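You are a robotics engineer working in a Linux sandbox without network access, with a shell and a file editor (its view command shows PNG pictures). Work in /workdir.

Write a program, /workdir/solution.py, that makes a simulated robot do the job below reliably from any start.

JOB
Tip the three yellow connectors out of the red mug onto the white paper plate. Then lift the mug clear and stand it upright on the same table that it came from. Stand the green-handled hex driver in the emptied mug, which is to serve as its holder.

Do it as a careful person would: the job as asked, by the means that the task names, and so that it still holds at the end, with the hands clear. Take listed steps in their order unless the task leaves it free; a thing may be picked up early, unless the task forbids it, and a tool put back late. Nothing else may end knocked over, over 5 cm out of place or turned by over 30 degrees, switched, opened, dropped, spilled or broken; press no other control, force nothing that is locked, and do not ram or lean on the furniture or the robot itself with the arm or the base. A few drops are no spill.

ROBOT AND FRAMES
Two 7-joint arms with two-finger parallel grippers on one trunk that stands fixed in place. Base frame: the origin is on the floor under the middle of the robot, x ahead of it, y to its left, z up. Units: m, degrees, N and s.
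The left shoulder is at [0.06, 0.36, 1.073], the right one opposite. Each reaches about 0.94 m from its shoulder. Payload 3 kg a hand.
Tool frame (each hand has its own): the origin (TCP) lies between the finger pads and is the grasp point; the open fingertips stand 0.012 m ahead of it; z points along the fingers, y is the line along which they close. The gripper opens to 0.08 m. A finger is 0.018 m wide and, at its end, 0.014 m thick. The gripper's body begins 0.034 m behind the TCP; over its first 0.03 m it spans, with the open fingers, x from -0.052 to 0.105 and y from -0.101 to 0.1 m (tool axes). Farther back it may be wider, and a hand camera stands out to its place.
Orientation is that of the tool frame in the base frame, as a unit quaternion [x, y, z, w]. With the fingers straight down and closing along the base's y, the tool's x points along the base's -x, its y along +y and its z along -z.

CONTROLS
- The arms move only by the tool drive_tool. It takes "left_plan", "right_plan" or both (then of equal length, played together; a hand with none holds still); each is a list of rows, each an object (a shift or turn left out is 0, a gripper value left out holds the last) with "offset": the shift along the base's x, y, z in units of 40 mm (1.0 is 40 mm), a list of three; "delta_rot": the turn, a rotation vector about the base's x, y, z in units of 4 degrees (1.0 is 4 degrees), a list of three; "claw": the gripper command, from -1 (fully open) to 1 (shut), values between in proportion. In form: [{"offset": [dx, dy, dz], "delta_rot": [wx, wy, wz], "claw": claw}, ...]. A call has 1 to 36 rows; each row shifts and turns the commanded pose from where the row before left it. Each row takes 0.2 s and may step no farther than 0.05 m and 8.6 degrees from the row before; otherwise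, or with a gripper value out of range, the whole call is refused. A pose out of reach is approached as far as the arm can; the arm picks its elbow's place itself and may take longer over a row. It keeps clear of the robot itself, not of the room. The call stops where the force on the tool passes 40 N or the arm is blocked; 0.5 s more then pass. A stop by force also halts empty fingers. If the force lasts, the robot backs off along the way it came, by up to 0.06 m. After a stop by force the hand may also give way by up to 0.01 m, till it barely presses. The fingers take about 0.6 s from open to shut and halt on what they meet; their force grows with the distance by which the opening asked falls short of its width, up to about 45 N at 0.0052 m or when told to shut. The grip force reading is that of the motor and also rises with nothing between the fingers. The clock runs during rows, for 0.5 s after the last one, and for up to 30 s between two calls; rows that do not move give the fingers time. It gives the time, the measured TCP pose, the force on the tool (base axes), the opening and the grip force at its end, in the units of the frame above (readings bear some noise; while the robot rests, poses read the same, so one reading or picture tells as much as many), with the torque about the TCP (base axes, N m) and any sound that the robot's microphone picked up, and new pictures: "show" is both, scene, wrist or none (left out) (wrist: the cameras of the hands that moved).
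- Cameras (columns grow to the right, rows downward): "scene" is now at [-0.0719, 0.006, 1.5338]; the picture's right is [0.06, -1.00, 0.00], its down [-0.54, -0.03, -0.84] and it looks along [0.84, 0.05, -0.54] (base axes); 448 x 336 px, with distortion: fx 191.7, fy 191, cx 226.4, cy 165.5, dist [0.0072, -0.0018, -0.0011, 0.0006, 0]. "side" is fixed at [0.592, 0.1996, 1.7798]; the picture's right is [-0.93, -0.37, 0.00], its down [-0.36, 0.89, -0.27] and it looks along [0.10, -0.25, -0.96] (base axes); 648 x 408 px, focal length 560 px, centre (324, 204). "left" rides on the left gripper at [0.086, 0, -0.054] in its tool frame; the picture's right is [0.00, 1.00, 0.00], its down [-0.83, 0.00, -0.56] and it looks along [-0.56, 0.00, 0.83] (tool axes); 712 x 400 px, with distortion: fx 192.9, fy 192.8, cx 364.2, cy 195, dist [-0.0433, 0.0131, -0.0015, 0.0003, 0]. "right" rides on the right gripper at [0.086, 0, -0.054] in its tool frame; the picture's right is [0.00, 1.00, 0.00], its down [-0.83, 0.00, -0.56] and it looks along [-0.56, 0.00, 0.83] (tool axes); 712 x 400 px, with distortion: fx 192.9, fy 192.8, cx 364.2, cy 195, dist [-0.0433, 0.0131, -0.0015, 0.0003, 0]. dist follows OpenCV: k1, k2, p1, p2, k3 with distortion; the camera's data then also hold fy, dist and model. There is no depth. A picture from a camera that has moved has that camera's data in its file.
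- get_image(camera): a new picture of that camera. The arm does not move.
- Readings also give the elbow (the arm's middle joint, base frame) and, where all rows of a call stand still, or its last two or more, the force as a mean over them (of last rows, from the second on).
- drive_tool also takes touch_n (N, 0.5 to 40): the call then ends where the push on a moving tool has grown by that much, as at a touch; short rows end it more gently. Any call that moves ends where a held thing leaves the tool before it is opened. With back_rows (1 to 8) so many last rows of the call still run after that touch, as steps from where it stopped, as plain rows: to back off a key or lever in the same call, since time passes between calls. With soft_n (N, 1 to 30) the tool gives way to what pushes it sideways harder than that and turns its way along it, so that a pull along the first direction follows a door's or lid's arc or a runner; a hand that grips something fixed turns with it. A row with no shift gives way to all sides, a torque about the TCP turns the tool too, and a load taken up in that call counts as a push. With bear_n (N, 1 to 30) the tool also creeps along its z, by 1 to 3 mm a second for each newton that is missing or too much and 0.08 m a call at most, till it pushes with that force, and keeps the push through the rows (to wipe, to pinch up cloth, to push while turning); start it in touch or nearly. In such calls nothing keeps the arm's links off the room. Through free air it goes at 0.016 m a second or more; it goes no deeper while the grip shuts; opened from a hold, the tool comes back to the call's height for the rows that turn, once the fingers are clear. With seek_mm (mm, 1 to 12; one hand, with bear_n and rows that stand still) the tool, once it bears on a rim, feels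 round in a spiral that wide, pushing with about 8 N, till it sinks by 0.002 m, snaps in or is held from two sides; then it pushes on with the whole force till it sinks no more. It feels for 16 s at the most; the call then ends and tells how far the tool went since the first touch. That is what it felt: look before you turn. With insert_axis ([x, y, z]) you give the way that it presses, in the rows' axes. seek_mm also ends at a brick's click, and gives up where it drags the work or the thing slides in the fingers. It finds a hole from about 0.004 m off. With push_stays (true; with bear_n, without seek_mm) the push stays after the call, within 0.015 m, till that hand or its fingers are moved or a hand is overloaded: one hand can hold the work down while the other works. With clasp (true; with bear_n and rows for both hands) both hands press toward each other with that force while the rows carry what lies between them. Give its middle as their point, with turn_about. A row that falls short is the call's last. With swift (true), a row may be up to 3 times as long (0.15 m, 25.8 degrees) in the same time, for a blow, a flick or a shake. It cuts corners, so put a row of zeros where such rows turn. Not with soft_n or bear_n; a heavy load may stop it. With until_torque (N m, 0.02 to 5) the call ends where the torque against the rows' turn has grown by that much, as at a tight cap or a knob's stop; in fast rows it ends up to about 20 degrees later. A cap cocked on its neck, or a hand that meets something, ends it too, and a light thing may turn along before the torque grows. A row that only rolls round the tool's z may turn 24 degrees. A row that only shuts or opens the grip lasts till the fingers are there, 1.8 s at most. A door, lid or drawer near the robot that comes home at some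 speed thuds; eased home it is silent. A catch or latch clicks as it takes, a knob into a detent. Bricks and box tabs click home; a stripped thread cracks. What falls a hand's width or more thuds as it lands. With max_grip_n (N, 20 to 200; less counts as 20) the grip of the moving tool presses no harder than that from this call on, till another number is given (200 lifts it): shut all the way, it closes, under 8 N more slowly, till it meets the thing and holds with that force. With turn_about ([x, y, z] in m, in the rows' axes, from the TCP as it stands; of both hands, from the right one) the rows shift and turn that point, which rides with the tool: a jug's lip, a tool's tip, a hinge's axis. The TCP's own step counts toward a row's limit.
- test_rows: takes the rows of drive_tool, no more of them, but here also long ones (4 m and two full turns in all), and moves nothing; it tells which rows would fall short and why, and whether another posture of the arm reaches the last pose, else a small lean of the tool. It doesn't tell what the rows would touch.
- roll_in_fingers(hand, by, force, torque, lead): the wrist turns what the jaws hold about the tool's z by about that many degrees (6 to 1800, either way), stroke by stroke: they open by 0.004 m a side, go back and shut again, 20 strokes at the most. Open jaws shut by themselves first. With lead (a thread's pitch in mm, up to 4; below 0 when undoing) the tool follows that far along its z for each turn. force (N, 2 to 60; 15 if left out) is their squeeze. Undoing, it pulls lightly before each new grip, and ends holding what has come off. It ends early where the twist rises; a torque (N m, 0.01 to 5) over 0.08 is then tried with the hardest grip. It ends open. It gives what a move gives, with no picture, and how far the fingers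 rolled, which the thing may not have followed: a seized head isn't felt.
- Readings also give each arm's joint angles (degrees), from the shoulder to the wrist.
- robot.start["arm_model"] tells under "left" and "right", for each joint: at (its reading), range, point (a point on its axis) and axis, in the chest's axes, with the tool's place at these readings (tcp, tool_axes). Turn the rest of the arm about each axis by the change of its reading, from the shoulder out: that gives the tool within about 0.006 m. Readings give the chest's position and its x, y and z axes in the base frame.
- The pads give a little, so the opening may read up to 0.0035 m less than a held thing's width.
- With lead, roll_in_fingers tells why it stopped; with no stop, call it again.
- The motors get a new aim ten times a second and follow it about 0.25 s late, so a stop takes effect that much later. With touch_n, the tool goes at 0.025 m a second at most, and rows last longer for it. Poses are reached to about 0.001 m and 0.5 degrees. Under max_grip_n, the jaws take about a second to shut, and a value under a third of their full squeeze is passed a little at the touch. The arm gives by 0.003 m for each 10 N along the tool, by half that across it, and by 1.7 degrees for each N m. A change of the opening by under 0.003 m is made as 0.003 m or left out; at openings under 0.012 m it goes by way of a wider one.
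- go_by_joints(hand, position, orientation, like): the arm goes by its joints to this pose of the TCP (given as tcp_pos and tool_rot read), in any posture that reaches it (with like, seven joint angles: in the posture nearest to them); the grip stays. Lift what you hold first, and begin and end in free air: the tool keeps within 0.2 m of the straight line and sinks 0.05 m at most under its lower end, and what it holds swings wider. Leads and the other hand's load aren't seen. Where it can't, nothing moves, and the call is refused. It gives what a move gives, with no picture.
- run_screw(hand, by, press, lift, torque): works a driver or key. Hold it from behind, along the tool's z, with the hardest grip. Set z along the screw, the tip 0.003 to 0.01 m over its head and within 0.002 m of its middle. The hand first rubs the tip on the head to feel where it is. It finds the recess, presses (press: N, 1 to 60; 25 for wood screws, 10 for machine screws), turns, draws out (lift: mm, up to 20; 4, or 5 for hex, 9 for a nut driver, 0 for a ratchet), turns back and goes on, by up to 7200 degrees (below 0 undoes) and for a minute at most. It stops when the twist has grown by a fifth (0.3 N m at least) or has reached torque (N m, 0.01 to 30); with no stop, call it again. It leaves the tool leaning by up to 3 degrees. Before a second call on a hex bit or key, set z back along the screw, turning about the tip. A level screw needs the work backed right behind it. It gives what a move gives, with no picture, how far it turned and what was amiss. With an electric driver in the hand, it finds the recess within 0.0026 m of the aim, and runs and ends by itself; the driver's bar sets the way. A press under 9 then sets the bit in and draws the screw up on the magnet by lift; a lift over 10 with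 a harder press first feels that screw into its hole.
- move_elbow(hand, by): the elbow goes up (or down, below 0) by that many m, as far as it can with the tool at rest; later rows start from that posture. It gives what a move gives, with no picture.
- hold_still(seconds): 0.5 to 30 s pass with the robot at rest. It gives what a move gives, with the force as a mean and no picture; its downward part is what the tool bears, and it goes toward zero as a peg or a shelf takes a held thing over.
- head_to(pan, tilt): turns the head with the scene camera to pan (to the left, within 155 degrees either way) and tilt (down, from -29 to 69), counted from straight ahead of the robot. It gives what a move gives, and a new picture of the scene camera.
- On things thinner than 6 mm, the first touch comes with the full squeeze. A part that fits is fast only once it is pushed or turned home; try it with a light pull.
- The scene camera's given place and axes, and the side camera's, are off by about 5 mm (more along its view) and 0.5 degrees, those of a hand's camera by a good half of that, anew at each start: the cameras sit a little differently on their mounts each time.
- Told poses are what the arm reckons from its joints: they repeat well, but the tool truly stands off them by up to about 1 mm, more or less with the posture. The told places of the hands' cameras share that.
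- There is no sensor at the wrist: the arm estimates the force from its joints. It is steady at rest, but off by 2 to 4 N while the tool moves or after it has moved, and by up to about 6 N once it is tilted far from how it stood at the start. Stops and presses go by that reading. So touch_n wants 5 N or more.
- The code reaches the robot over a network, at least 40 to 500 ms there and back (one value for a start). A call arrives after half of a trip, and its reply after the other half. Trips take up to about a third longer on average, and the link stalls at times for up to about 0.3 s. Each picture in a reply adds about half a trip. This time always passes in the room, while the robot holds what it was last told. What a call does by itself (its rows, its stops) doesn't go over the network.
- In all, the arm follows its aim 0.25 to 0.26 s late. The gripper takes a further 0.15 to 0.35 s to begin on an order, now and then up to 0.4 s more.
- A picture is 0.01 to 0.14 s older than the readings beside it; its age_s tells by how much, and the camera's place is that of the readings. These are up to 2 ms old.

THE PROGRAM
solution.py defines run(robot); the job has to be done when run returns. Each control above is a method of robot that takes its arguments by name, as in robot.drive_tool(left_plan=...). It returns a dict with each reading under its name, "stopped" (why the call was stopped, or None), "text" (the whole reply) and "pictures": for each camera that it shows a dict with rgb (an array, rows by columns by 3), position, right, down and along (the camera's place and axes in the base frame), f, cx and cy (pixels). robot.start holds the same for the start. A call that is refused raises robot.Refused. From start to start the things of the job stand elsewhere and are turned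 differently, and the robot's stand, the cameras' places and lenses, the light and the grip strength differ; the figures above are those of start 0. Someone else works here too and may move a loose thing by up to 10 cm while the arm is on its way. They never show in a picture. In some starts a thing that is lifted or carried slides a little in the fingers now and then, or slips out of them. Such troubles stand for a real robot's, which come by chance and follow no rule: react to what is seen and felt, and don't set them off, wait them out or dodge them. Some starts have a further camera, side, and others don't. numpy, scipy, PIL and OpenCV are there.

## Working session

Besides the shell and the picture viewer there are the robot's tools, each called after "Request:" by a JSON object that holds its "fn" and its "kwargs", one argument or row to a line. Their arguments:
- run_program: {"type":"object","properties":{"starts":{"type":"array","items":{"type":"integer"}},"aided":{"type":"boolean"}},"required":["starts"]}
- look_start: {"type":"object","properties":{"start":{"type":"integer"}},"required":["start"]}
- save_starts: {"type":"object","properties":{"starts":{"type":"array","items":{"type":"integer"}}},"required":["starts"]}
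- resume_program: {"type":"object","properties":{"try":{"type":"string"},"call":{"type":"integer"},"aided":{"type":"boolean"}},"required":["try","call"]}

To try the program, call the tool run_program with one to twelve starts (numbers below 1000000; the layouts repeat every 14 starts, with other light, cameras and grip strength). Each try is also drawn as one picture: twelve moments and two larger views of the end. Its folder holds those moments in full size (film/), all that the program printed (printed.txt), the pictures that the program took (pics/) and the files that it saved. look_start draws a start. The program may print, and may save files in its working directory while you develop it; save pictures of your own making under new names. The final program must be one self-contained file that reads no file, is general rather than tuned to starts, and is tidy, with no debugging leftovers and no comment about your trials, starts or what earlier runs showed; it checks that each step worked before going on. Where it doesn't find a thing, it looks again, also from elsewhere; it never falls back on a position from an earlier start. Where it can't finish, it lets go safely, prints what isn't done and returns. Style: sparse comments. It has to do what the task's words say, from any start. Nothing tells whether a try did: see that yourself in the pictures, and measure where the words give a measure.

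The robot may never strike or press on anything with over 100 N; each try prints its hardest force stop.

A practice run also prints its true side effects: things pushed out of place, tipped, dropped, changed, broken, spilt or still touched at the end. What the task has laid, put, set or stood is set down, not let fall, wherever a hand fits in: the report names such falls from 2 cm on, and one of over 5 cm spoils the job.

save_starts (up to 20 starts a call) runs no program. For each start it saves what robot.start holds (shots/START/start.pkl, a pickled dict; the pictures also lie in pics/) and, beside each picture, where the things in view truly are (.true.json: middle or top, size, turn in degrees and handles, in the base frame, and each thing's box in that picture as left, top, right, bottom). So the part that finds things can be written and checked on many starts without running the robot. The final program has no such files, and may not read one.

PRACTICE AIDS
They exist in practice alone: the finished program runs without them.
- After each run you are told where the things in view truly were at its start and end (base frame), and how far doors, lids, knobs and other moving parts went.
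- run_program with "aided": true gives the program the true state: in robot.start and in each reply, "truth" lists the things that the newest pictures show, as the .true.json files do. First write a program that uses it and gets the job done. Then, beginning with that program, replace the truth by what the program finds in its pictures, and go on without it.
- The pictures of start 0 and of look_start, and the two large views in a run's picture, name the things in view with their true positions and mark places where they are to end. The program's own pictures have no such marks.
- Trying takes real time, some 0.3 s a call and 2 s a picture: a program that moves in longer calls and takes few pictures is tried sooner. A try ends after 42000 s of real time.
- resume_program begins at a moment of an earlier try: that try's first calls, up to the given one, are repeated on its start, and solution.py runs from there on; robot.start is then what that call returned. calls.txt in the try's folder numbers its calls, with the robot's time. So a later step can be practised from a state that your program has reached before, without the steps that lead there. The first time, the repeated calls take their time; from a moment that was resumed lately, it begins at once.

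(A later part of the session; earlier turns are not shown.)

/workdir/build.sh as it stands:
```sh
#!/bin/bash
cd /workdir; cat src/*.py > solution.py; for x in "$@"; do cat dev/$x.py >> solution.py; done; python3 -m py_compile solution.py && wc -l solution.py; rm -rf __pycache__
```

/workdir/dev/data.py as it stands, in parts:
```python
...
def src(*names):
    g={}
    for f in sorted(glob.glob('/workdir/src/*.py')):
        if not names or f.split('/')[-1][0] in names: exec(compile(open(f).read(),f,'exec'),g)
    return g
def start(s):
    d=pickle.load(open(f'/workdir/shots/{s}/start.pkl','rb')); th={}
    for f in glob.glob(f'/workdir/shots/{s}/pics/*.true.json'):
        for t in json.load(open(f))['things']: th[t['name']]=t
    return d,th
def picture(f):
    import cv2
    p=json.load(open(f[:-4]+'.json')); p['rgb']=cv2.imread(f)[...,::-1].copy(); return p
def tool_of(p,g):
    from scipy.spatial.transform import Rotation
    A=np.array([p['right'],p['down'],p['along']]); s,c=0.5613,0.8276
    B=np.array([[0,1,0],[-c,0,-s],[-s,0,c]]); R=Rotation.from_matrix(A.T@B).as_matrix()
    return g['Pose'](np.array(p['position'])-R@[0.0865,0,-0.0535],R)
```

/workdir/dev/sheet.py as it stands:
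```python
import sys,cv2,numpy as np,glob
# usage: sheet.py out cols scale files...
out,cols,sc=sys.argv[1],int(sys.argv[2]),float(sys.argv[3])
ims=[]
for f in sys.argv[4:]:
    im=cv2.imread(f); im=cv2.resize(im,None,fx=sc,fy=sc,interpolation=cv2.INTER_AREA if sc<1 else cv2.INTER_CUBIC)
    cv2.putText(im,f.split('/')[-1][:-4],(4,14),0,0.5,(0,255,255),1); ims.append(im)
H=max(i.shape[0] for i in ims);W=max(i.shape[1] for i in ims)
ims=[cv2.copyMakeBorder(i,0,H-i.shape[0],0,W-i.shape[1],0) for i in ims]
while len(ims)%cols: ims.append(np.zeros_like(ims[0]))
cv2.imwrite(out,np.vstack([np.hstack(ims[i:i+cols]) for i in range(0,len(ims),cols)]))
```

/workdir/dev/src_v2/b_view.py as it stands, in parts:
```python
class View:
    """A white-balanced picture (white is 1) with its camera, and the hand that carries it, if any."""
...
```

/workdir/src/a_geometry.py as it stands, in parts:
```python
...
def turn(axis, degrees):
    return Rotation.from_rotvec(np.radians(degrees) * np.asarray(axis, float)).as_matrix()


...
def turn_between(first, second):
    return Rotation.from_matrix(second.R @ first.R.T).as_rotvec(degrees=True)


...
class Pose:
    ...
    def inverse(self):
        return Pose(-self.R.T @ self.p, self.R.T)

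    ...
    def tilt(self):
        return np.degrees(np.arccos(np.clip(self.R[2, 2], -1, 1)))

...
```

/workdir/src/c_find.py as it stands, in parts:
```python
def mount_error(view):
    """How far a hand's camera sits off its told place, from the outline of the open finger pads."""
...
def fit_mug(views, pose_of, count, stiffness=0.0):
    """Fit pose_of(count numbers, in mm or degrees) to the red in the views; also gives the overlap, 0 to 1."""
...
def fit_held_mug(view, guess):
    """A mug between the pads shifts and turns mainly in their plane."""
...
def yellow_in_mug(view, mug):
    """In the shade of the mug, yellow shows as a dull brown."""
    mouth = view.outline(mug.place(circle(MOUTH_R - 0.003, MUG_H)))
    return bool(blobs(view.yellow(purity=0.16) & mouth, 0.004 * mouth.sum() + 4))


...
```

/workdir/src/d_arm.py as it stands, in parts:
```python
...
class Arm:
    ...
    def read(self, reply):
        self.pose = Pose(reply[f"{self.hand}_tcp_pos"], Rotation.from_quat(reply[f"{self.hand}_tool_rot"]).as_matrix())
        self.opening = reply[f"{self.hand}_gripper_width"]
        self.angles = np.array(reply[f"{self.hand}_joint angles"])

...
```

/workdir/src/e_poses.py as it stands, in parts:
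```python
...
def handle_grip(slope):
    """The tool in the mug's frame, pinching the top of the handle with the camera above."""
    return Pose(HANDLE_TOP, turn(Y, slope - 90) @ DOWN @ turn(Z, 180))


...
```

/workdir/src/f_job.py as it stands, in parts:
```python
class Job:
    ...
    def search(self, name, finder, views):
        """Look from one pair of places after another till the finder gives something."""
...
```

View /workdir/view/a.png

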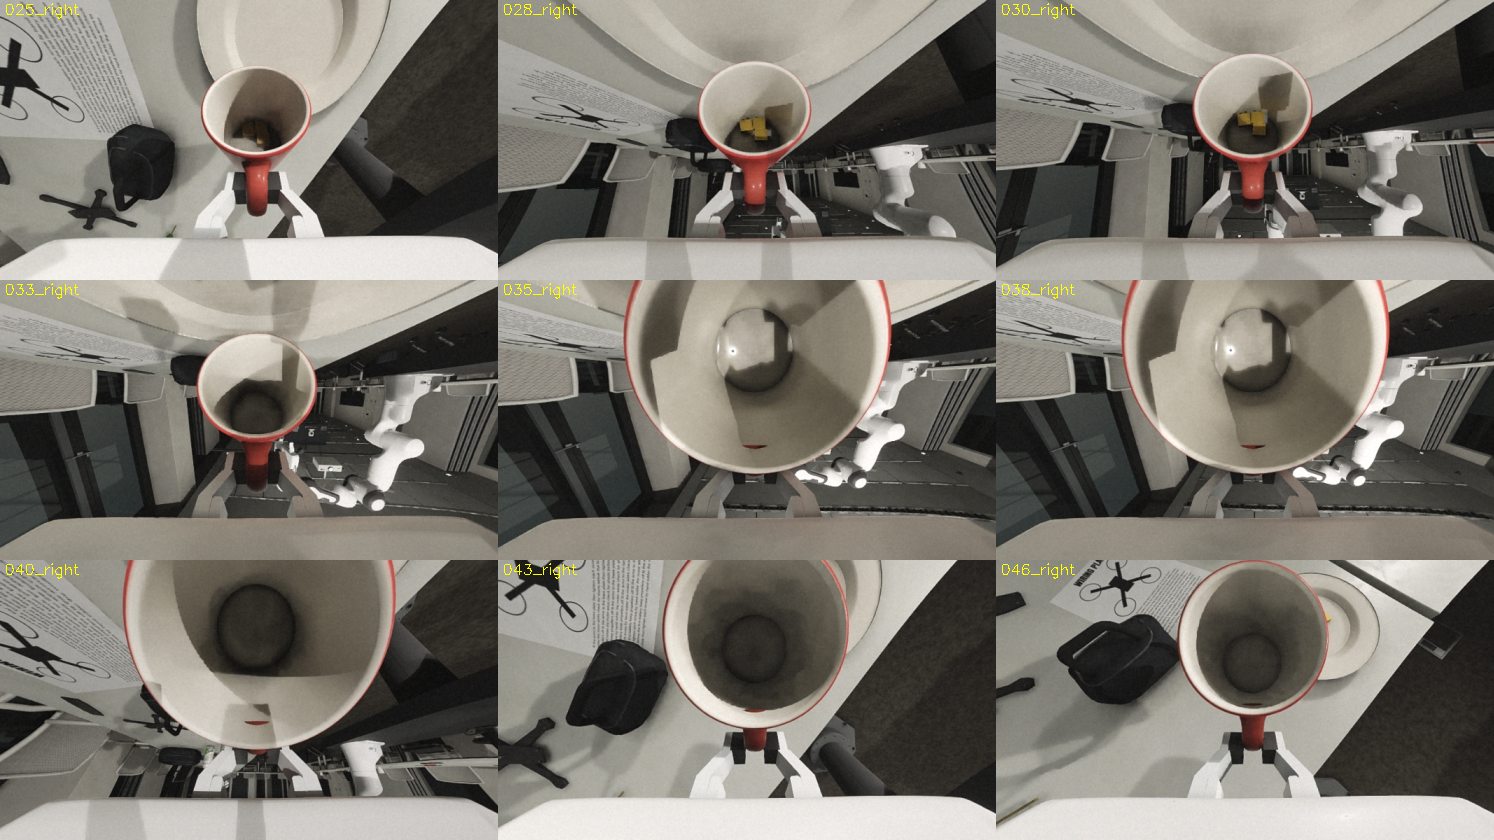

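View /workdir/view/b.png

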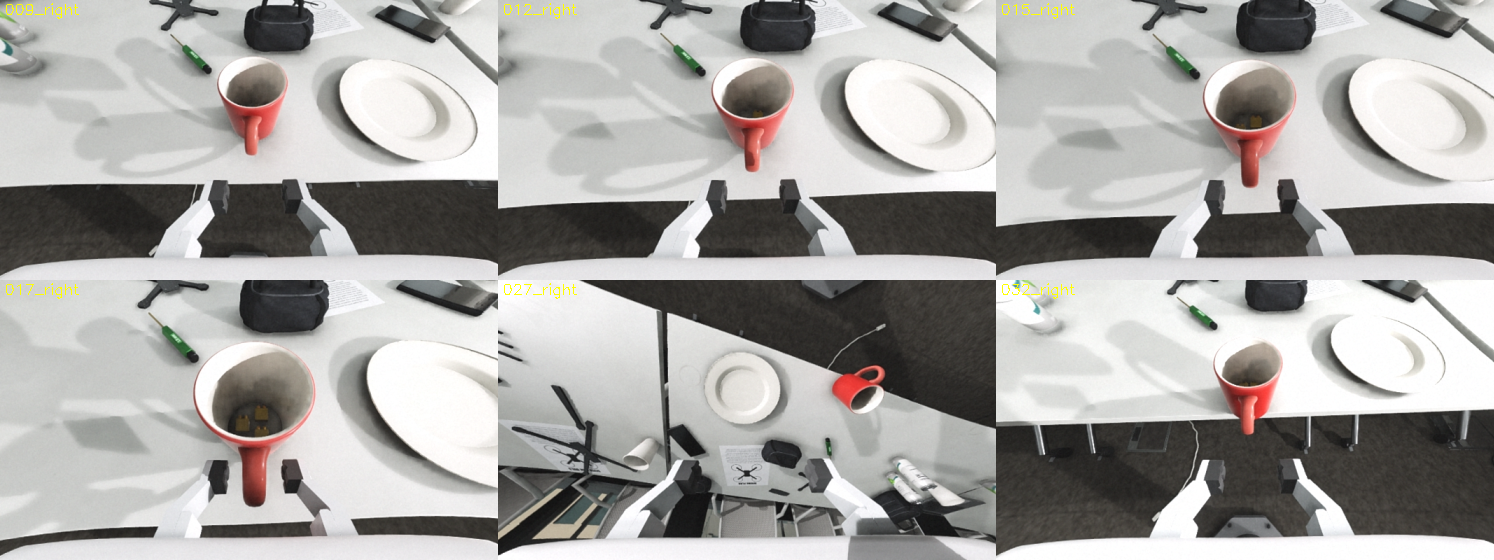

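```bash
cd /workdir && ls runs/025_start152 runs/025_start152/film; cat runs/025_start152/printed.txt; cat dev/data.py
```

```text
runs/025_start152:
calls.txt
clutter002.png
clutter007.png
clutter022.png
clutter026.png
clutter066.png
clutter079.png
film
film.png
log.txt
pics
printed.txt
solution.py

runs/025_start152/film:
00_0s.png
01_13s.png
02_33s.png
03_48s.png
04_62s.png
05_82s.png
06_93s.png
07_110s.png
08_122s.png
09_138s.png
10_165s.png
11_177s.png
Setback: the fingers missed the mug
import pickle,json,glob,sys,numpy as np
def src(*names):
    g={}
    for f in sorted(glob.glob('/workdir/src/*.py')):
        if not names or f.split('/')[-1][0] in names: exec(compile(open(f).read(),f,'exec'),g)
    return g
def start(s):
    d=pickle.load(open(f'/workdir/shots/{s}/start.pkl','rb')); th={}
    for f in glob.glob(f'/workdir/shots/{s}/pics/*.true.json'):
        for t in json.load(open(f))['things']: th[t['name']]=t
    return d,th
def picture(f):
    import cv2
    p=json.load(open(f[:-4]+'.json')); p['rgb']=cv2.imread(f)[...,::-1].copy(); return p
def tool_of(p,g):
    from scipy.spatial.transform import Rotation
    A=np.array([p['right'],p['down'],p['along']]); s,c=0.5613,0.8276
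    B=np.array([[0,1,0],[-c,0,-s],[-s,0,c]]); R=Rotation.from_matrix(A.T@B).as_matrix()
    return g['Pose'](np.array(p['position'])-R@[0.0865,0,-0.0535],R)
```

```bash
cd /workdir && cat > solution.py <<'E'
import numpy as np
def run(robot):
    def say(tag, r):
        print(tag, r['time'], r['right_tcp_pos'], 'w', r['right_gripper_width'], 'gf', r['right_grip_force'], r['right_ft_force'], r['stopped'], [(t['centre'], t['tilt']) for t in r.get('truth') or [] if t['name']=='mug'])
    say('start', robot.start)
    say('shut', robot.drive_tool(right_plan=[{'claw':1.0}]))
    say('look', robot.get_image(camera='right'))
    say('ajar', robot.drive_tool(right_plan=[{'claw':0.0}], show='wrist'))
    say('ajar', robot.drive_tool(right_plan=[{'claw':0.0}], show='wrist'))
    say('back', robot.drive_tool(right_plan=[{'offset':[-0.25,0,0.16]}]*5, show='wrist'))
E
```

```text
(no output)
```

Request:
{"fn": "resume_program", "kwargs": {
  "try": "025_start152",
  "call": 14,
  "aided": true
}}

```text
start 152: the program crashed; ended at 23 s after 2 calls; force stops 0; side effects: tea mug is still touched; picture: runs/026_start152/film.png
truly, at the start (base frame, m): mug middle [0.642, -0.03, 0.787], turned 180.0 degrees; paper plate middle [0.7, -0.296, 0.749], turned -90.0 degrees; power connector middle [0.646, -0.038, 0.751], turned 0.0 degrees; power connector middle [0.674, -0.038, 0.751], turned 0.0 degrees; power connector middle [0.66, -0.015, 0.751], turned 0.0 degrees; second window-side table top top [0.925, 0.313, 0.74], turned -88.0 degrees; hex driver middle [0.837, 0.125, 0.748], turned 43.0 degrees; slim can middle [0.782, 0.466, 0.807], turned 55.0 degrees
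truly, at the end (base frame, m): mug middle [0.642, -0.031, 0.787], turned -180.0 degrees; paper plate middle [0.7, -0.296, 0.749], turned -90.0 degrees; power connector middle [0.646, -0.038, 0.751], turned 0.0 degrees; power connector middle [0.674, -0.038, 0.751], turned 0.0 degrees; power connector middle [0.66, -0.015, 0.751], turned 0.0 degrees; second window-side table top top [0.925, 0.313, 0.74], turned -88.0 degrees; hex driver middle [0.837, 0.125, 0.748], turned 43.0 degrees; tool pouch middle [0.887, -0.077, 0.791], turned 90.0 degrees; slim can middle [0.782, 0.466, 0.807], turned 55.0 degrees; slim can middle [0.876, 0.541, 0.807], turned 13.0 degrees
start 20.6 [0.6025, -0.0312, 0.8077] w 0.0399 gf 0.1 [0.8, 1.2, 0.4] None [([0.642, -0.03, 0.787], 0)]
shut 22.2 [0.6024, -0.0311, 0.8077] w 0.0129 gf 24.5 [0.6, 2.0, -1.6] None [([0.642, -0.031, 0.787], 0)]
Traceback (most recent call last):
  File "solution.py", line 7, in run
    say('look', robot.get_image(camera='right'))
    ~~~^^^^^^^^^^^^^^^^^^^^^^^^^^^^^^^^^^^^^^^^^
  File "solution.py", line 4, in say
    print(tag, r['time'], r['right_tcp_pos'], 'w', r['right_gripper_width'], 'gf', r['right_grip_force'], r['right_ft_force'], r['stopped'], [(t['centre'], t['tilt']) for t in r.get('truth') or [] if t['name']=='mug'])
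               ~^^^^^^^^
KeyError: 'time'
```

```bash
cd /workdir && cat > solution.py <<'E'
import numpy as np
def run(robot):
    def say(tag, r):
        print(tag, r['time'], r['right_tcp_pos'], 'w', r['right_gripper_width'], 'gf', r['right_grip_force'], r['right_ft_force'], r['stopped'], [(t['centre'], t['tilt']) for t in r.get('truth') or [] if t['name']=='mug'])
    say('start', robot.start); print(robot.start['text'][:900])
    say('hold', robot.drive_tool(right_plan=[{'offset':[0,0,0]}], show='wrist'))
E
```

```text
(no output)
```

Request:
{"fn": "resume_program", "kwargs": {
  "try": "025_start152",
  "call": 15,
  "aided": true
}}

```text
start 152: the program ran to its end; ended at 24 s after 1 calls; force stops 0; side effects: tea mug is still touched; picture: runs/027_start152/film.png
truly, at the start (base frame, m): mug middle [0.642, -0.03, 0.787], turned 180.0 degrees; paper plate middle [0.7, -0.296, 0.749], turned -90.0 degrees; power connector middle [0.646, -0.038, 0.751], turned 0.0 degrees; power connector middle [0.674, -0.038, 0.751], turned 0.0 degrees; power connector middle [0.66, -0.015, 0.751], turned 0.0 degrees; second window-side table top top [0.925, 0.313, 0.74], turned -88.0 degrees; hex driver middle [0.837, 0.125, 0.748], turned 43.0 degrees; slim can middle [0.782, 0.466, 0.807], turned 55.0 degrees
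truly, at the end (base frame, m): mug middle [0.639, -0.03, 0.788], turned -180.0 degrees; paper plate middle [0.7, -0.296, 0.749], turned -90.0 degrees; power connector middle [0.643, -0.038, 0.752], turned 0.0 degrees; power connector middle [0.67, -0.038, 0.751], turned -2.0 degrees; power connector middle [0.657, -0.015, 0.752], turned -1.0 degrees; second window-side table top top [0.925, 0.313, 0.74], turned -88.0 degrees; hex driver middle [0.837, 0.125, 0.748], turned 43.0 degrees; tool pouch middle [0.887, -0.077, 0.791], turned 90.0 degrees; slim can middle [0.782, 0.466, 0.807], turned 55.0 degrees; slim can middle [0.876, 0.541, 0.807], turned 13.0 degrees
start 22.4 [0.6024, -0.0313, 0.8074] w 0.0 gf 19.2 [0.9, 1.0, -1.7] None [([0.639, -0.03, 0.788], 1)]
time: 22.4
left_tcp_pos: [0.6197, 0.2997, 1.0688]
left_tool_rot: [0.175, 0.985, -0.001, 0.0]
left_ft_force: [-0.5, 0.0, 1.9]
left_mean force: [-0.49, 0.0, 1.93]
left_torque: [-0.07, 0.11, -0.12]
left_gripper_width: 0.0801
left_grip_force: 0.0
left_joint angles: [5.5, 2.8, 0.7, 115.5, 0.0, 61.7, -13.9]
left_elbow: [0.1571, 0.35, 1.385]
right_tcp_pos: [0.6024, -0.0313, 0.8074]
right_tool_rot: [0.878, 0.004, 0.479, -0.004]
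right_ft_force: [0.9, 1.0, -1.7]
right_mean force: [0.85, 1.1, -0.46]
right_torque: [-0.26, -0.33, 0.22]
right_gripper_width: 0.0
right_grip_force: 19.2
right_joint angles: [13.9, 36.9, 21.9, 118.7, -129.9, 45.0, -34.3]
right_elbow: [0.296, -0.27, 1.2801]
right joints allow a turn about the tool's z of: [200.0, -260.0]
chest position: [-0.0001, -0.0001, 1.073]
chest axes: [[1.0, 0.0, 0.0], [0.0, 1.0, 0.0], [0.0, 0.0, 1.0]]
head pan, tilt: [-5.2, 48.5]
hold 23.3 [0.6025, -0.0312, 0.8075] w 0.0 gf 19.5 [1.1, 0.9, -1.8] None [([0.639, -0.03, 0.788], 1)]
```

```bash
cd /workdir && python3 - <<'E'
import glob,re,numpy as np
rows=[]
for f in sorted(glob.glob('runs/0[12][0-9]_start*/log.txt')):
    L=open(f).read().split('\n')
    s=[l for l in L if 'search_mug' in l][:1]
    r=[l for l in L if 'refit_mug' in l][:4]
    h=[l for l in L if 'fit_held_mug' in l][:1]
    if len(r)<4 or not s or not h: continue
    P=np.array([eval(re.search(r'\[[^\]]*\]',l).group(0)) for l in s+r])
    t=eval(re.search(r'\[[^\]]*\]',h[0]).group(0))
    w=re.search(r'take_mug table \S+ w (\S+) force (\S+)','\n'.join(L))
    print(f[5:17], 'z',P[:,2]-740,'x',P[:,0]-P[-1,0],'held',t, w and w.groups())
    rows.append(P[:,2]-740)
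rows=np.array(rows); print(np.median(rows,0), rows.std(0))
E
```

```text
014_start0/l z [-1 -3 -4 -4  0] x [4 2 3 2 0] held [-64, 0, 69] None
014_start1/l z [-1 -3 -3 -3  1] x [0 2 2 2 0] held [-64, -1, 71] None
014_start4/l z [ 1 -3 -3 -2  1] x [-2  1  1  0  0] held [-65, -1, 71] None
014_start5/l z [ 2 -3 -2 -3  1] x [2 2 1 2 0] held [-64, 1, 70] None
014_start6/l z [-3 -2 -2  1  1] x [1 3 2 1 0] held [-66, -1, 73] None
014_start9/l z [ 0 -1 -1 -3  0] x [2 0 1 1 0] held [-65, -1, 71] None
015_start124 z [-2 -4  0  0  0] x [2 2 0 0 0] held [-66, -1, 72] None
015_start125 z [ 1 -2 -2 -1  0] x [1 1 1 0 0] held [-65, 0, 72] None
015_start126 z [-1 -2  0  0  1] x [3 1 0 0 0] held [-67, -2, 74] None
015_start127 z [-2 -3 -4 -2  0] x [3 3 3 1 0] held [-65, -1, 70] None
015_start128 z [-3 -4 -2 -2  0] x [1 2 1 1 0] held [-66, 1, 72] None
015_start129 z [2 0 0 0 1] x [1 1 1 1 0] held [-65, -2, 73] None
015_start130 z [ 2 -4 -4  0  0] x [2 2 2 1 0] held [-65, 1, 73] None
015_start131 z [-3 -2  0  1  1] x [3 2 0 0 0] held [-65, 2, 74] None
015_start132 z [-3 -3 -2  0  1] x [2 2 1 1 0] held [-66, 1, 72] None
015_start133 z [ 2 -2 -2 -1  0] x [1 0 1 0 0] held [-66, 2, 72] None
015_start134 z [-2 -2 -3  0  0] x [1 1 1 0 0] held [-66, -2, 73] None
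016_start0/l z [ 0 -1 -2 -3  0] x [3 2 2 2 0] held [-65, 1, 70] None
016_start1/l z [ 0 -4 -2  0  1] x [0 3 2 1 0] held [-65, -1, 73] None
016_start4/l z [ 1 -1 -1  0  1] x [-2  1  1  1  0] held [-65, -1, 73] None
016_start5/l z [ 2 -3 -3 -1  1] x [2 2 3 1 0] held [-65, 2, 73] None
016_start6/l z [-3 -4 -2 -2  1] x [1 4 2 2 0] held [-65, 0, 71] None
016_start9/l z [ 0 -3 -2 -1  0] x [2 1 1 0 0] held [-65, 1, 72] None
017_start1/l z [ 0 -2 -4 -3  1] x [0 2 3 2 0] held [-64, 0, 70] None
017_start4/l z [ 1 -5 -2 -2  1] x [-3  3  1  1  0] held [-65, 1, 70] None
017_start5/l z [ 2 -3 -2  0  0] x [2 2 2 1 0] held [-65, 2, 73] None
018_start0/l z [-1  3  2  2  1] x [-1  0  0  0  0] held [36, 0, 83] None
018_start1/l z [-1  1  1  1  1] x [-2 -1 -1  0  0] held [36, 0, 84] None
018_start4/l z [1 1 1 1 1] x [-1  0  0  0  0] held [39, 1, 84] None
018_start6/l z [-3  1  1  1  0] x [-1  0  0  0  0] held [37, -1, 84] None
019_start0/l z [-1 -2 -1 -1  1] x [3 1 0 0 0] held [-65, -1, 72] None
019_start4/l z [ 1 -3  0  1  1] x [-3  2  0 -1  0] held [-66, 2, 73] None
019_start6/l z [-3 -2 -2  0  1] x [1 3 2 1 0] held [-66, 1, 72] None
020_start0/l z [0 3 2 1 1] x [-1  0  0  0  0] held [36, -1, 84] None
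020_start4/l z [ 1 -4  0  0  1] x [-2  3  1  1  0] held [-65, -1, 72] None
020_start6/l z [-3 -4 -1 -1  1] x [1 4 2 1 0] held [-65, 1, 71] None
021_start132 z [-2 -2  0  0  0] x [2 1 0 0 0] held [-66, 0, 74] None
021_start135 z [-1 -4 -4 -3  1] x [1 3 3 1 0] held [-65, -1, 70] None
021_start136 z [-1 -1  0 -1  1] x [1 1 1 1 0] held [-66, 1, 72] None
021_start137 z [ 1 -3  0 -2  0] x [1 2 1 1 0] held [-65, -3, 71] None
021_start138 z [-2 -3 -2  0  1] x [4 2 1 0 0] held [-66, 1, 73] None
021_start139 z [-2 -4 -4 -4  1] x [0 3 3 2 0] held [-65, 1, 70] None
021_start140 z [-1 -5  0 -2  0] x [1 4 1 2 0] held [-65, -1, 70] None
021_start141 z [ 1 -4 -3  0  1] x [1 3 2 0 0] held [-65, 0, 73] None
021_start142 z [-1 -3 -3 -1  0] x [3 2 1 1 0] held [-66, 0, 72] None
021_start143 z [ 4 -2 -2  0  0] x [1 2 2 0 0] held [-65, 1, 74] None
021_start144 z [-3 -2 -2  1  1] x [1 2 1 0 0] held [-66, 3, 73] None
021_start145 z [-3 -2 -3 -3  1] x [1 2 2 2 0] held [-61, -5, 90] None
022_start103 z [ 1 -2 -1 -1  1] x [1 2 1 1 0] held [-66, -1, 72] None
022_start126 z [-1 -2  0  0  1] x [3 1 0 0 0] held [-66, 2, 72] None
022_start137 z [ 1 -4 -4 -1  1] x [1 3 3 1 0] held [-64, -2, 72] None
022_start145 z [-2 -2 -1 -2  1] x [0 2 1 2 0] held [-64, -1, 71] None
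023_start103 z [ 1 -2 -1  0  1] x [0 1 0 0 0] held [-61, 1, 76] None
023_start121 z [-1 -1  0  1  2] x [1 2 1 1 0] held [-62, -1, 74] None
023_start126 z [-1 -1  0  0  0] x [3 1 0 0 0] held [-61, -1, 77] None
023_start137 z [ 1 -1  0 -1  1] x [1 1 1 1 0] held [-61, -2, 77] None
024_start103 z [ 1 -1 -1  1  1] x [1 1 1 0 0] held [-61, 1, 76] None
024_start121 z [-1 -2  1  1  1] x [0 1 0 0 0] held [-61, -1, 75] None
024_start126 z [-1 -1  0  0  1] x [3 1 0 0 0] held [-61, 0, 75] None
024_start137 z [ 0 -5 -1  0  1] x [1 3 1 0 0] held [-61, -2, 76] None
025_start137 z [ 1 -3  0  0  1] x [1 2 1 0 0] held [-59, -2, 74] ('0.014', '22.2')
025_start145 z [-3  0 -2  0  0] x [1 1 2 1 0] held [-59, -2, 73] ('0.0136', '36.3')
025_start146 z [ 0 -1  0  0  1] x [3 0 0 0 0] held [-59, -1, 73] ('0.0139', '29.2')
025_start147 z [-2 -3 -2 -1  1] x [2 2 1 0 0] held [-58, 0, 73] ('0.0139', '30.8')
025_start148 z [-2 -4 -5 -2  0] x [0 3 3 1 0] held [-58, -2, 72] ('0.0137', '44.7')
025_start149 z [-2 -3 -3 -1  0] x [3 1 1 0 0] held [-60, -1, 73] ('0.0136', '43.4')
025_start150 z [ 1 -3 -2 -2  0] x [1 1 0 0 0] held [-58, -1, 72] ('0.0139', '39.8')
025_start151 z [-2 -3  0  0  1] x [-2  3  1  1  0] held [-58, -1, 73] ('0.0139', '20.9')
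025_start152 z [-2 -2 -1 -3  1] x [1 2 1 1 0] held [-59, -1, 72] ('0.014', '24.6')
025_start153 z [ 1 -3 -2 -1  0] x [1 1 0 0 0] held [-59, -1, 73] ('0.014', '23.0')
025_start154 z [-1 -2 -3 -2  1] x [0 1 1 0 0] held [-59, 0, 70] ('0.0139', '22.0')
025_start155 z [1 1 1 1 2] x [1 1 0 0 0] held [-59, -1, 74] ('0.0141', '25.1')
[-1. -2. -2.  0.  1.] [1.66614575 1.6433555  1.57814696 1.381927   0.51744267]
```

```bash
cd /workdir && cat > solution.py <<'E'
import numpy as np
def run(robot):
    def say(tag, r):
        print(tag, r['time'], r['right_tcp_pos'], 'w', r['right_gripper_width'], 'gf', r['right_grip_force'], r['right_ft_force'], r['stopped'], [(t['centre'], t['tilt']) for t in r.get('truth') or [] if t['name']=='mug'])
    say('start', robot.start)
    for i in range(3):
        say('back', robot.drive_tool(right_plan=[{'offset':[-0.21,0,0.135]}]*2, show='wrist'))
E
```

```text
(no output)
```

Request:
{"fn": "resume_program", "kwargs": {
  "try": "025_start152",
  "call": 17,
  "aided": true
}}

```text
start 152: the program ran to its end; ended at 29 s after 3 calls; force stops 0; side effects: tea mug is still touched; tea mug was dragged, not carried; picture: runs/028_start152/film.png
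truly, at the start (base frame, m): mug middle [0.642, -0.03, 0.787], turned 180.0 degrees; paper plate middle [0.7, -0.296, 0.749], turned -90.0 degrees; power connector middle [0.646, -0.038, 0.751], turned 0.0 degrees; power connector middle [0.674, -0.038, 0.751], turned 0.0 degrees; power connector middle [0.66, -0.015, 0.751], turned 0.0 degrees; second window-side table top top [0.925, 0.313, 0.74], turned -88.0 degrees; hex driver middle [0.837, 0.125, 0.748], turned 43.0 degrees; slim can middle [0.782, 0.466, 0.807], turned 55.0 degrees
truly, at the end (base frame, m): mug middle [0.577, -0.019, 0.795], turned 177.0 degrees; paper plate middle [0.7, -0.296, 0.749], turned -90.0 degrees; power connector middle [0.593, -0.027, 0.755], turned -2.0 degrees; power connector middle [0.61, -0.026, 0.753], turned -6.0 degrees; power connector middle [0.605, -0.004, 0.756], turned -5.0 degrees; second window-side table top top [0.925, 0.313, 0.74], turned -88.0 degrees; hex driver middle [0.837, 0.125, 0.748], turned 43.0 degrees; tool pouch middle [0.887, -0.077, 0.791], turned 90.0 degrees; slim can middle [0.782, 0.466, 0.807], turned 55.0 degrees; slim can middle [0.876, 0.541, 0.807], turned 13.0 degrees
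start 24.8 [0.6026, -0.0315, 0.8079] w 0.0399 gf 0.3 [-0.4, 1.2, -2.2] None [([0.637, -0.019, 0.788], 1)]
back 25.9 [0.5859, -0.0316, 0.8186] w 0.0399 gf 0.2 [1.8, -0.2, -3.8] None [([0.617, -0.017, 0.794], 9)]
back 27.2 [0.5685, -0.0312, 0.8293] w 0.0399 gf 0.0 [1.6, 0.2, -3.0] None [([0.596, -0.016, 0.801], 19)]
back 28.4 [0.5515, -0.0312, 0.841] w 0.0403 gf 0.3 [1.2, 1.2, -1.6] None [([0.577, -0.019, 0.795], 11)]
```

```bash
cd /workdir && ls runs/028_start152/pics; python3 dev/sheet.py view/a.png 2 1.0 runs/028_start152/pics/*right.png
```

```text
023_right.json
023_right.png
025_right.json
025_right.png
026_right.json
026_right.png
```

View /workdir/view/a.png

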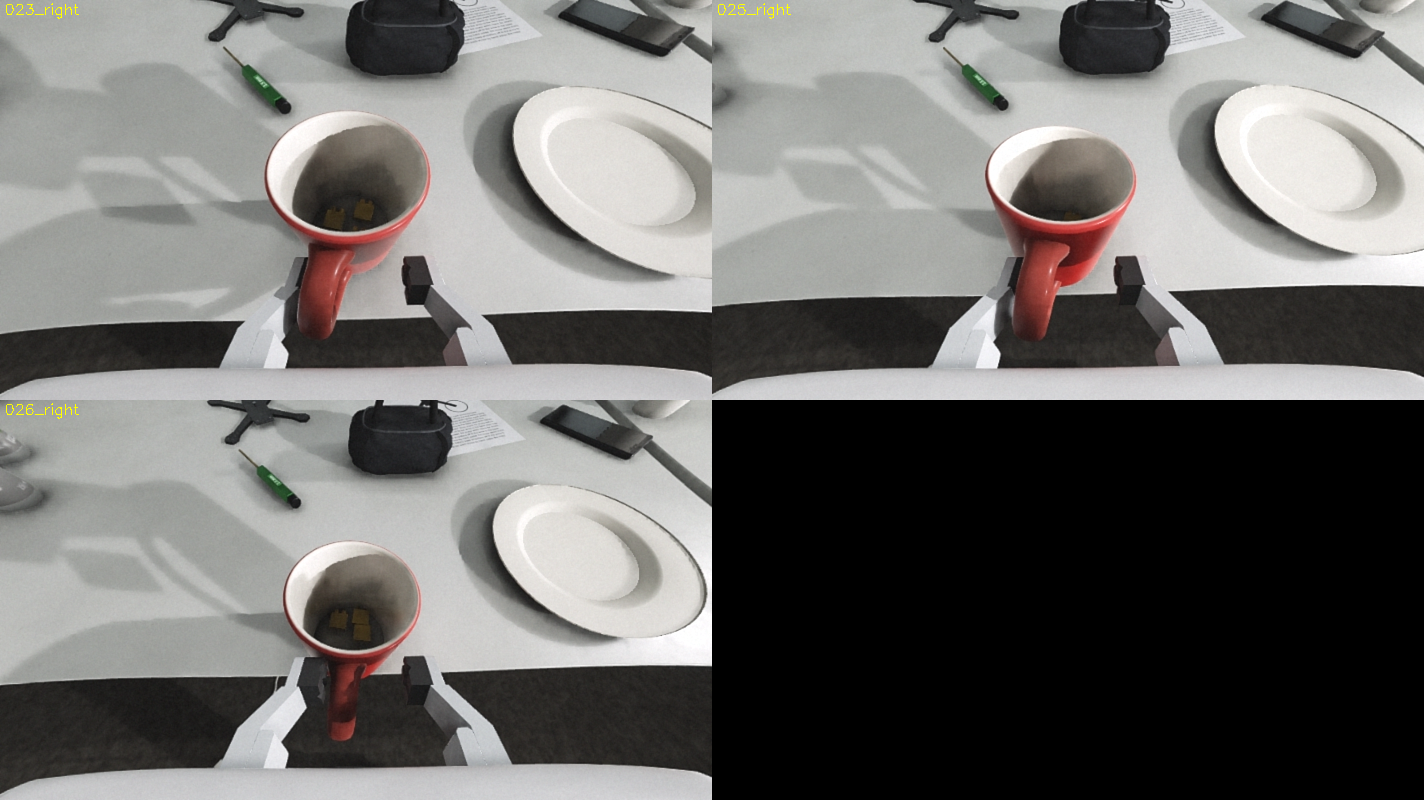

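```bash
cd /workdir && cat > solution.py <<'E'
import numpy as np
def run(robot):
    def say(tag, r):
        print(tag, r['time'], r['right_tcp_pos'], 'w', r['right_gripper_width'], r['right_ft_force'], r['stopped'], [(t['centre'], t['tilt']) for t in r.get('truth') or [] if t['name']=='mug'])
    say('start', robot.start)
    say('sink', robot.drive_tool(right_plan=[{'offset':[0.025,0,-0.05]}]*3, touch_n=6, show='wrist'))
    say('open', robot.drive_tool(right_plan=[{'claw':0}], show='wrist'))
    for i in range(2):
        say('back', robot.drive_tool(right_plan=[{'offset':[-0.21,0,0.135]}]*3, show='wrist'))
E
```

```text
(no output)
```

Request:
{"fn": "resume_program", "kwargs": {
  "try": "025_start152",
  "call": 15,
  "aided": true
}}

```text
start 152: the program ran to its end; ended at 28 s after 4 calls; force stops 0; side effects: none; picture: runs/029_start152/film.png
truly, at the start (base frame, m): mug middle [0.642, -0.03, 0.787], turned 180.0 degrees; paper plate middle [0.7, -0.296, 0.749], turned -90.0 degrees; power connector middle [0.646, -0.038, 0.751], turned 0.0 degrees; power connector middle [0.674, -0.038, 0.751], turned 0.0 degrees; power connector middle [0.66, -0.015, 0.751], turned 0.0 degrees; second window-side table top top [0.925, 0.313, 0.74], turned -88.0 degrees; hex driver middle [0.837, 0.125, 0.748], turned 43.0 degrees; slim can middle [0.782, 0.466, 0.807], turned 55.0 degrees
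truly, at the end (base frame, m): mug middle [0.641, -0.03, 0.787], turned -180.0 degrees; paper plate middle [0.7, -0.296, 0.749], turned -90.0 degrees; power connector middle [0.646, -0.038, 0.751], turned 0.0 degrees; power connector middle [0.673, -0.038, 0.751], turned -2.0 degrees; power connector middle [0.66, -0.015, 0.751], turned -1.0 degrees; second window-side table top top [0.925, 0.313, 0.74], turned -88.0 degrees; hex driver middle [0.837, 0.125, 0.748], turned 43.0 degrees; tool pouch middle [0.887, -0.077, 0.791], turned 90.0 degrees; slim can middle [0.782, 0.466, 0.807], turned 55.0 degrees; slim can middle [0.876, 0.541, 0.807], turned 13.0 degrees
start 22.4 [0.6024, -0.0313, 0.8074] w 0.0 [0.9, 1.0, -1.7] None [([0.639, -0.03, 0.788], 1)]
sink 23.7 [0.6056, -0.0314, 0.8019] w 0.0 [0.9, -1.6, -0.2] None [([0.641, -0.03, 0.787], 0)]
open 25.1 [0.6056, -0.0315, 0.8021] w 0.0399 [1.8, -1.5, -0.1] None [([0.641, -0.03, 0.787], 0)]
back 26.6 [0.5805, -0.0314, 0.8183] w 0.0399 [1.7, 1.7, -0.4] None [([0.641, -0.03, 0.787], 0)]
back 28.0 [0.5555, -0.0313, 0.8344] w 0.0399 [1.2, 1.7, -1.9] None [([0.641, -0.03, 0.787], 0)]
```

```bash
cd /workdir && cat > dev/t_swing.py <<'E'
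import sys,time; sys.path.insert(0,'dev')
from data import *
g=src(); globals().update(g)
def views(run,hand,names):
    p=picture(f'runs/{run}/pics/000_{hand}.png'); m=mount_error(View(p,tool_of(p,g),0.08))
    for n in names:
        p=picture(f'runs/{run}/pics/{n}_{hand}.png'); yield n,View(p,tool_of(p,g),0.014,m)
V=list(views('025_start151','right',['028','030','033','035','038','040','043','046','048']))
base=handle_grip(33).inverse()
for mode in ('chain','fresh'):
    held=base
    for n,v in V:
        t=time.time(); h,ov=fit_held_mug(v,held if mode=='chain' else base)
        print(mode,n,f'ov {ov:.2f} tcp',np.round(h.inverse().p*1000),'swing',np.round(turn_between(base,h)),f'{time.time()-t:.1f}s', yellow_in_mug(v,v.tool@h))
        if ov>0.5: held=h
E
python3 dev/t_swing.py
```

```text
chain 028 ov 0.73 tcp [-58.  -2.  72.] swing [-2.  5. -0.] 0.5s True
chain 030 ov 0.59 tcp [-60.  -2.  77.] swing [-4. 14. -2.] 3.4s True
chain 033 ov 0.67 tcp [-59.  -1.  75.] swing [-2. 12. -1.] 0.6s False
chain 035 ov 0.05 tcp [-45. -13. 129.] swing [-7. 23. 10.] 3.1s False
chain 038 ov 0.04 tcp [-53. -11. 113.] swing [-2. 10. 11.] 2.9s False
chain 040 ov 0.08 tcp [-21.  -2. 140.] swing [-1. 33. -1.] 2.0s False
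chain 043 ov 0.31 tcp [-40. -16. 165.] swing [-10.  19.  -5.] 2.6s False
chain 046 ov 0.41 tcp [-71. -10. 152.] swing [-5.  6. -3.] 2.2s False
chain 048 ov 0.81 tcp [-72.  -1.  75.] swing [-1.  0. -0.] 0.7s False
fresh 028 ov 0.73 tcp [-58.  -2.  72.] swing [-2.  5. -0.] 0.7s True
fresh 030 ov 0.64 tcp [-59.   2.  72.] swing [ 2. 10. -1.] 2.8s True
fresh 033 ov 0.67 tcp [-59.   2.  74.] swing [ 1. 11. -2.] 0.3s False
fresh 035 ov 0.04 tcp [ -9.  -7. 155.] swing [-2. 29. -2.] 2.5s False
fresh 038 ov 0.05 tcp [-13.  -2. 152.] swing [-0. 30. -2.] 2.6s False
fresh 040 ov 0.09 tcp [-20.   1. 161.] swing [-6. 24.  0.] 1.6s False
fresh 043 ov 0.28 tcp [-60. -11. 137.] swing [-7. -1.  2.] 1.6s False
fresh 046 ov 0.44 tcp [-79.   8. 161.] swing [3. 0. 1.] 1.6s False
fresh 048 ov 0.82 tcp [-72.   2.  75.] swing [ 1.  0. -2.] 0.3s False
```

```bash
cd /workdir && cat > dev/t_swing2.py <<'E'
exec(open('dev/t_swing.py').read().split("for mode")[0])
for n,v in V[3:8]:
    res=[]
    for sw in range(-90,91,15):
      for piv in ((0,0,0),(-0.014,0,-0.01)):
        guess=Pose(np.zeros(3),turn(Y,sw))@base@Pose(-np.array(piv))
        def pose_of(x):
            return v.tool@Pose(np.array([x[0],0.3*x[1],x[2]])/1000,Rotation.from_rotvec([0.3*x[3],x[4],0.3*x[5]],degrees=True).as_matrix())@guess
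        m,ov=fit_mug([v],pose_of,6,stiffness=0.05); h=v.tool.inverse()@m
        res.append((round(float(ov),2),sw,piv[0],np.round(h.inverse().p*1000).tolist(),np.round(turn_between(base,h)).tolist(),round(m.tilt())))
    print(n); [print('   ',r) for r in sorted(res,reverse=True)[:5]]
E
python3 dev/t_swing2.py
```

```text
035
    (0.33, 45, -0.014, [-66.0, 11.0, 68.0], [7.0, 50.0, -7.0], 80)
    (0.14, -60, 0, [-23.0, 2.0, 128.0], [-1.0, -37.0, 1.0], 167)
    (0.14, -75, 0, [-17.0, -3.0, 117.0], [2.0, -41.0, -0.0], 171)
    (0.04, 60, 0, [-55.0, -5.0, 46.0], [-3.0, 32.0, 5.0], 98)
    (0.04, 0, 0, [-53.0, -12.0, 105.0], [-7.0, 21.0, 4.0], 109)
038
    (0.33, 45, -0.014, [-67.0, 1.0, 69.0], [2.0, 50.0, 1.0], 80)
    (0.11, -60, 0, [-15.0, 6.0, 112.0], [-1.0, -44.0, 5.0], 172)
    (0.06, -60, -0.014, [-32.0, 2.0, 186.0], [-1.0, 11.0, -1.0], 119)
    (0.05, -45, 0, [-6.0, 3.0, 166.0], [-8.0, 28.0, 5.0], 102)
    (0.04, -15, -0.014, [-41.0, -5.0, 149.0], [-4.0, 40.0, -2.0], 90)
040
    (0.32, 45, -0.014, [-69.0, 2.0, 73.0], [3.0, 54.0, -0.0], 28)
    (0.08, -30, -0.014, [-59.0, -10.0, 156.0], [-6.0, 9.0, 6.0], 72)
    (0.08, -45, -0.014, [-44.0, -2.0, 165.0], [-3.0, 13.0, -0.0], 68)
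    (0.07, 0, 0, [-55.0, 9.0, 110.0], [6.0, 20.0, -5.0], 62)
    (0.07, -30, 0, [-20.0, -0.0, 153.0], [2.0, 28.0, 1.0], 53)
043
    (0.49, 45, 0, [-68.0, -2.0, 78.0], [1.0, 43.0, 3.0], 11)
    (0.49, 30, -0.014, [-69.0, 2.0, 77.0], [4.0, 42.0, 1.0], 11)
    (0.38, -45, 0, [-70.0, -14.0, 140.0], [-9.0, -12.0, 9.0], 46)
    (0.35, -60, -0.014, [-71.0, -2.0, 163.0], [-0.0, -5.0, -3.0], 39)
    (0.33, -30, -0.014, [-42.0, 17.0, 168.0], [6.0, 17.0, 6.0], 19)
046
    (0.6, 15, -0.014, [-69.0, 0.0, 78.0], [-0.0, 32.0, -1.0], 21)
    (0.53, -60, -0.014, [-135.0, 9.0, 173.0], [0.0, -25.0, 2.0], 35)
    (0.52, -60, 0, [-130.0, -8.0, 169.0], [-6.0, -24.0, -0.0], 34)
    (0.47, -45, -0.014, [-104.0, -1.0, 163.0], [-2.0, -14.0, 2.0], 25)
    (0.44, -45, 0, [-78.0, -8.0, 161.0], [-3.0, 1.0, -4.0], 9)
```

```bash
cd /workdir && cat dev/grips.py; for r in runs/022_* runs/023_* runs/024_*; do echo $r; grep -v "^Setback" $r/printed.txt | cut -c1-200 | head -14; done
```

```text
def run(robot):
    _note(robot.start); robot = _Proxy(robot)
    _g = Arm.grip
    def grip_(a, o):
        _g(a, o)
        if o == 0 and a.opening > 0.018: LOG('GRIP wide', a.opening)
    Arm.grip = grip_
    job = Job(robot); arm = job.arms[1]
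    views = job.survey(); job.park(job.arms[0])
    for x, z, slope in CANDS:
        grip = Pose((x, 0, z), turn(Y, slope - 90) @ DOWN @ turn(Z, 180))
        try:
            before = list(_T['mug']['centre'])
            job.take_mug(arm, grip, views)
            down = job.mug @ grip
            r = robot.hold_still(seconds=1.5); job.check_hold(arm)
            LOG(f"GRIP {x} {z} {slope}: true tcp {(down.p[0] - before[0] - 0.019) * 1000:.1f} {(down.p[2] - 0.74) * 1000:.1f} force {r['right_grip_force']} w {arm.opening} tilt {_T['mug']['tilt']} fit {(arm.pose @ arm.held).tilt():.0f} tcp {_mm(arm.held.inverse().p)}")
            arm.move([down + 0.01 * Z], step=0.005); arm.move([down + -0.01 * Z], step=0.002, touch=6)
            job.let_go(arm); job.sight_mug(arm, grip, 0.05)
        except Setback as e:
            LOG('GRIP', x, z, slope, 'failed', e); job.recover(); views = job.survey()
            if job.mug.tilt() > 1: return
CANDS = [(-0.060, 0.073, 35), (-0.058, 0.071, 35), (-0.058, 0.073, 30), (-0.060, 0.070, 35), (-0.056, 0.069, 35), (-0.058, 0.073, 40), (-0.059, 0.072, 35), (-0.058, 0.071, 25), (-0.056, 0.071, 35), (-0.058, 0.068, 35), (-0.058, 0.073, 35), (-0.061, 0.072, 35)]
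runs/022_start103
runs/022_start126
Traceback (most recent call last):
  File "solution.py", line 1294, in run
    job.take_mug(arm, grip, views)
    ~~~~~~~~~~~~^^^^^^^^^^^^^^^^^^
  File "solution.py", line 1244, in g
    try: r = f(*a, **k)
             ~^^^^^^^^^
  File "solution.py", line 848, in take_mug
    self.travel(arm, (self.mug @ grip).backed(STANDOFF))
    ~~~~~~~~~~~^^^^^^^^^^^^^^^^^^^^^^^^^^^^^^^^^^^^^^^^^
  File "solution.py", line 718, in travel
    arm.move(arm.route(goal, level))
    ~~~~~~~~^^^^^^^^^^^^^^^^^^^^^^^^
  File "solution.py", line 594, in move
runs/022_start137
runs/022_start145
runs/023_start103
Traceback (most recent call last):
  File "solution.py", line 1318, in run
    arm.move([down + 0.01 * Z], step=0.005); arm.move([down + -0.01 * Z], step=0.002, touch=6)
    ~~~~~~~~^^^^^^^^^^^^^^^^^^^^^^^^^^^^^^^
  File "solution.py", line 603, in move
    raise Setback("it slipped out of the fingers")
<run_path>.Setback: it slipped out of the fingers

During handling of the above exception, another exception occurred:

Traceback (most recent call last):
runs/023_start121
runs/023_start126
Traceback (most recent call last):
  File "solution.py", line 1318, in run
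    arm.move([down + 0.01 * Z], step=0.005); arm.move([down + -0.01 * Z], step=0.002, touch=6)
    ~~~~~~~~^^^^^^^^^^^^^^^^^^^^^^^^^^^^^^^
  File "solution.py", line 603, in move
    raise Setback("it slipped out of the fingers")
<run_path>.Setback: it slipped out of the fingers

During handling of the above exception, another exception occurred:

Traceback (most recent call last):
runs/023_start137
Traceback (most recent call last):
  File "solution.py", line 1318, in run
    arm.move([down + 0.01 * Z], step=0.005); arm.move([down + -0.01 * Z], step=0.002, touch=6)
    ~~~~~~~~^^^^^^^^^^^^^^^^^^^^^^^^^^^^^^^
  File "solution.py", line 603, in move
    raise Setback("it slipped out of the fingers")
<run_path>.Setback: it slipped out of the fingers

During handling of the above exception, another exception occurred:

Traceback (most recent call last):
runs/024_start103
runs/024_start121
runs/024_start126
runs/024_start137
```

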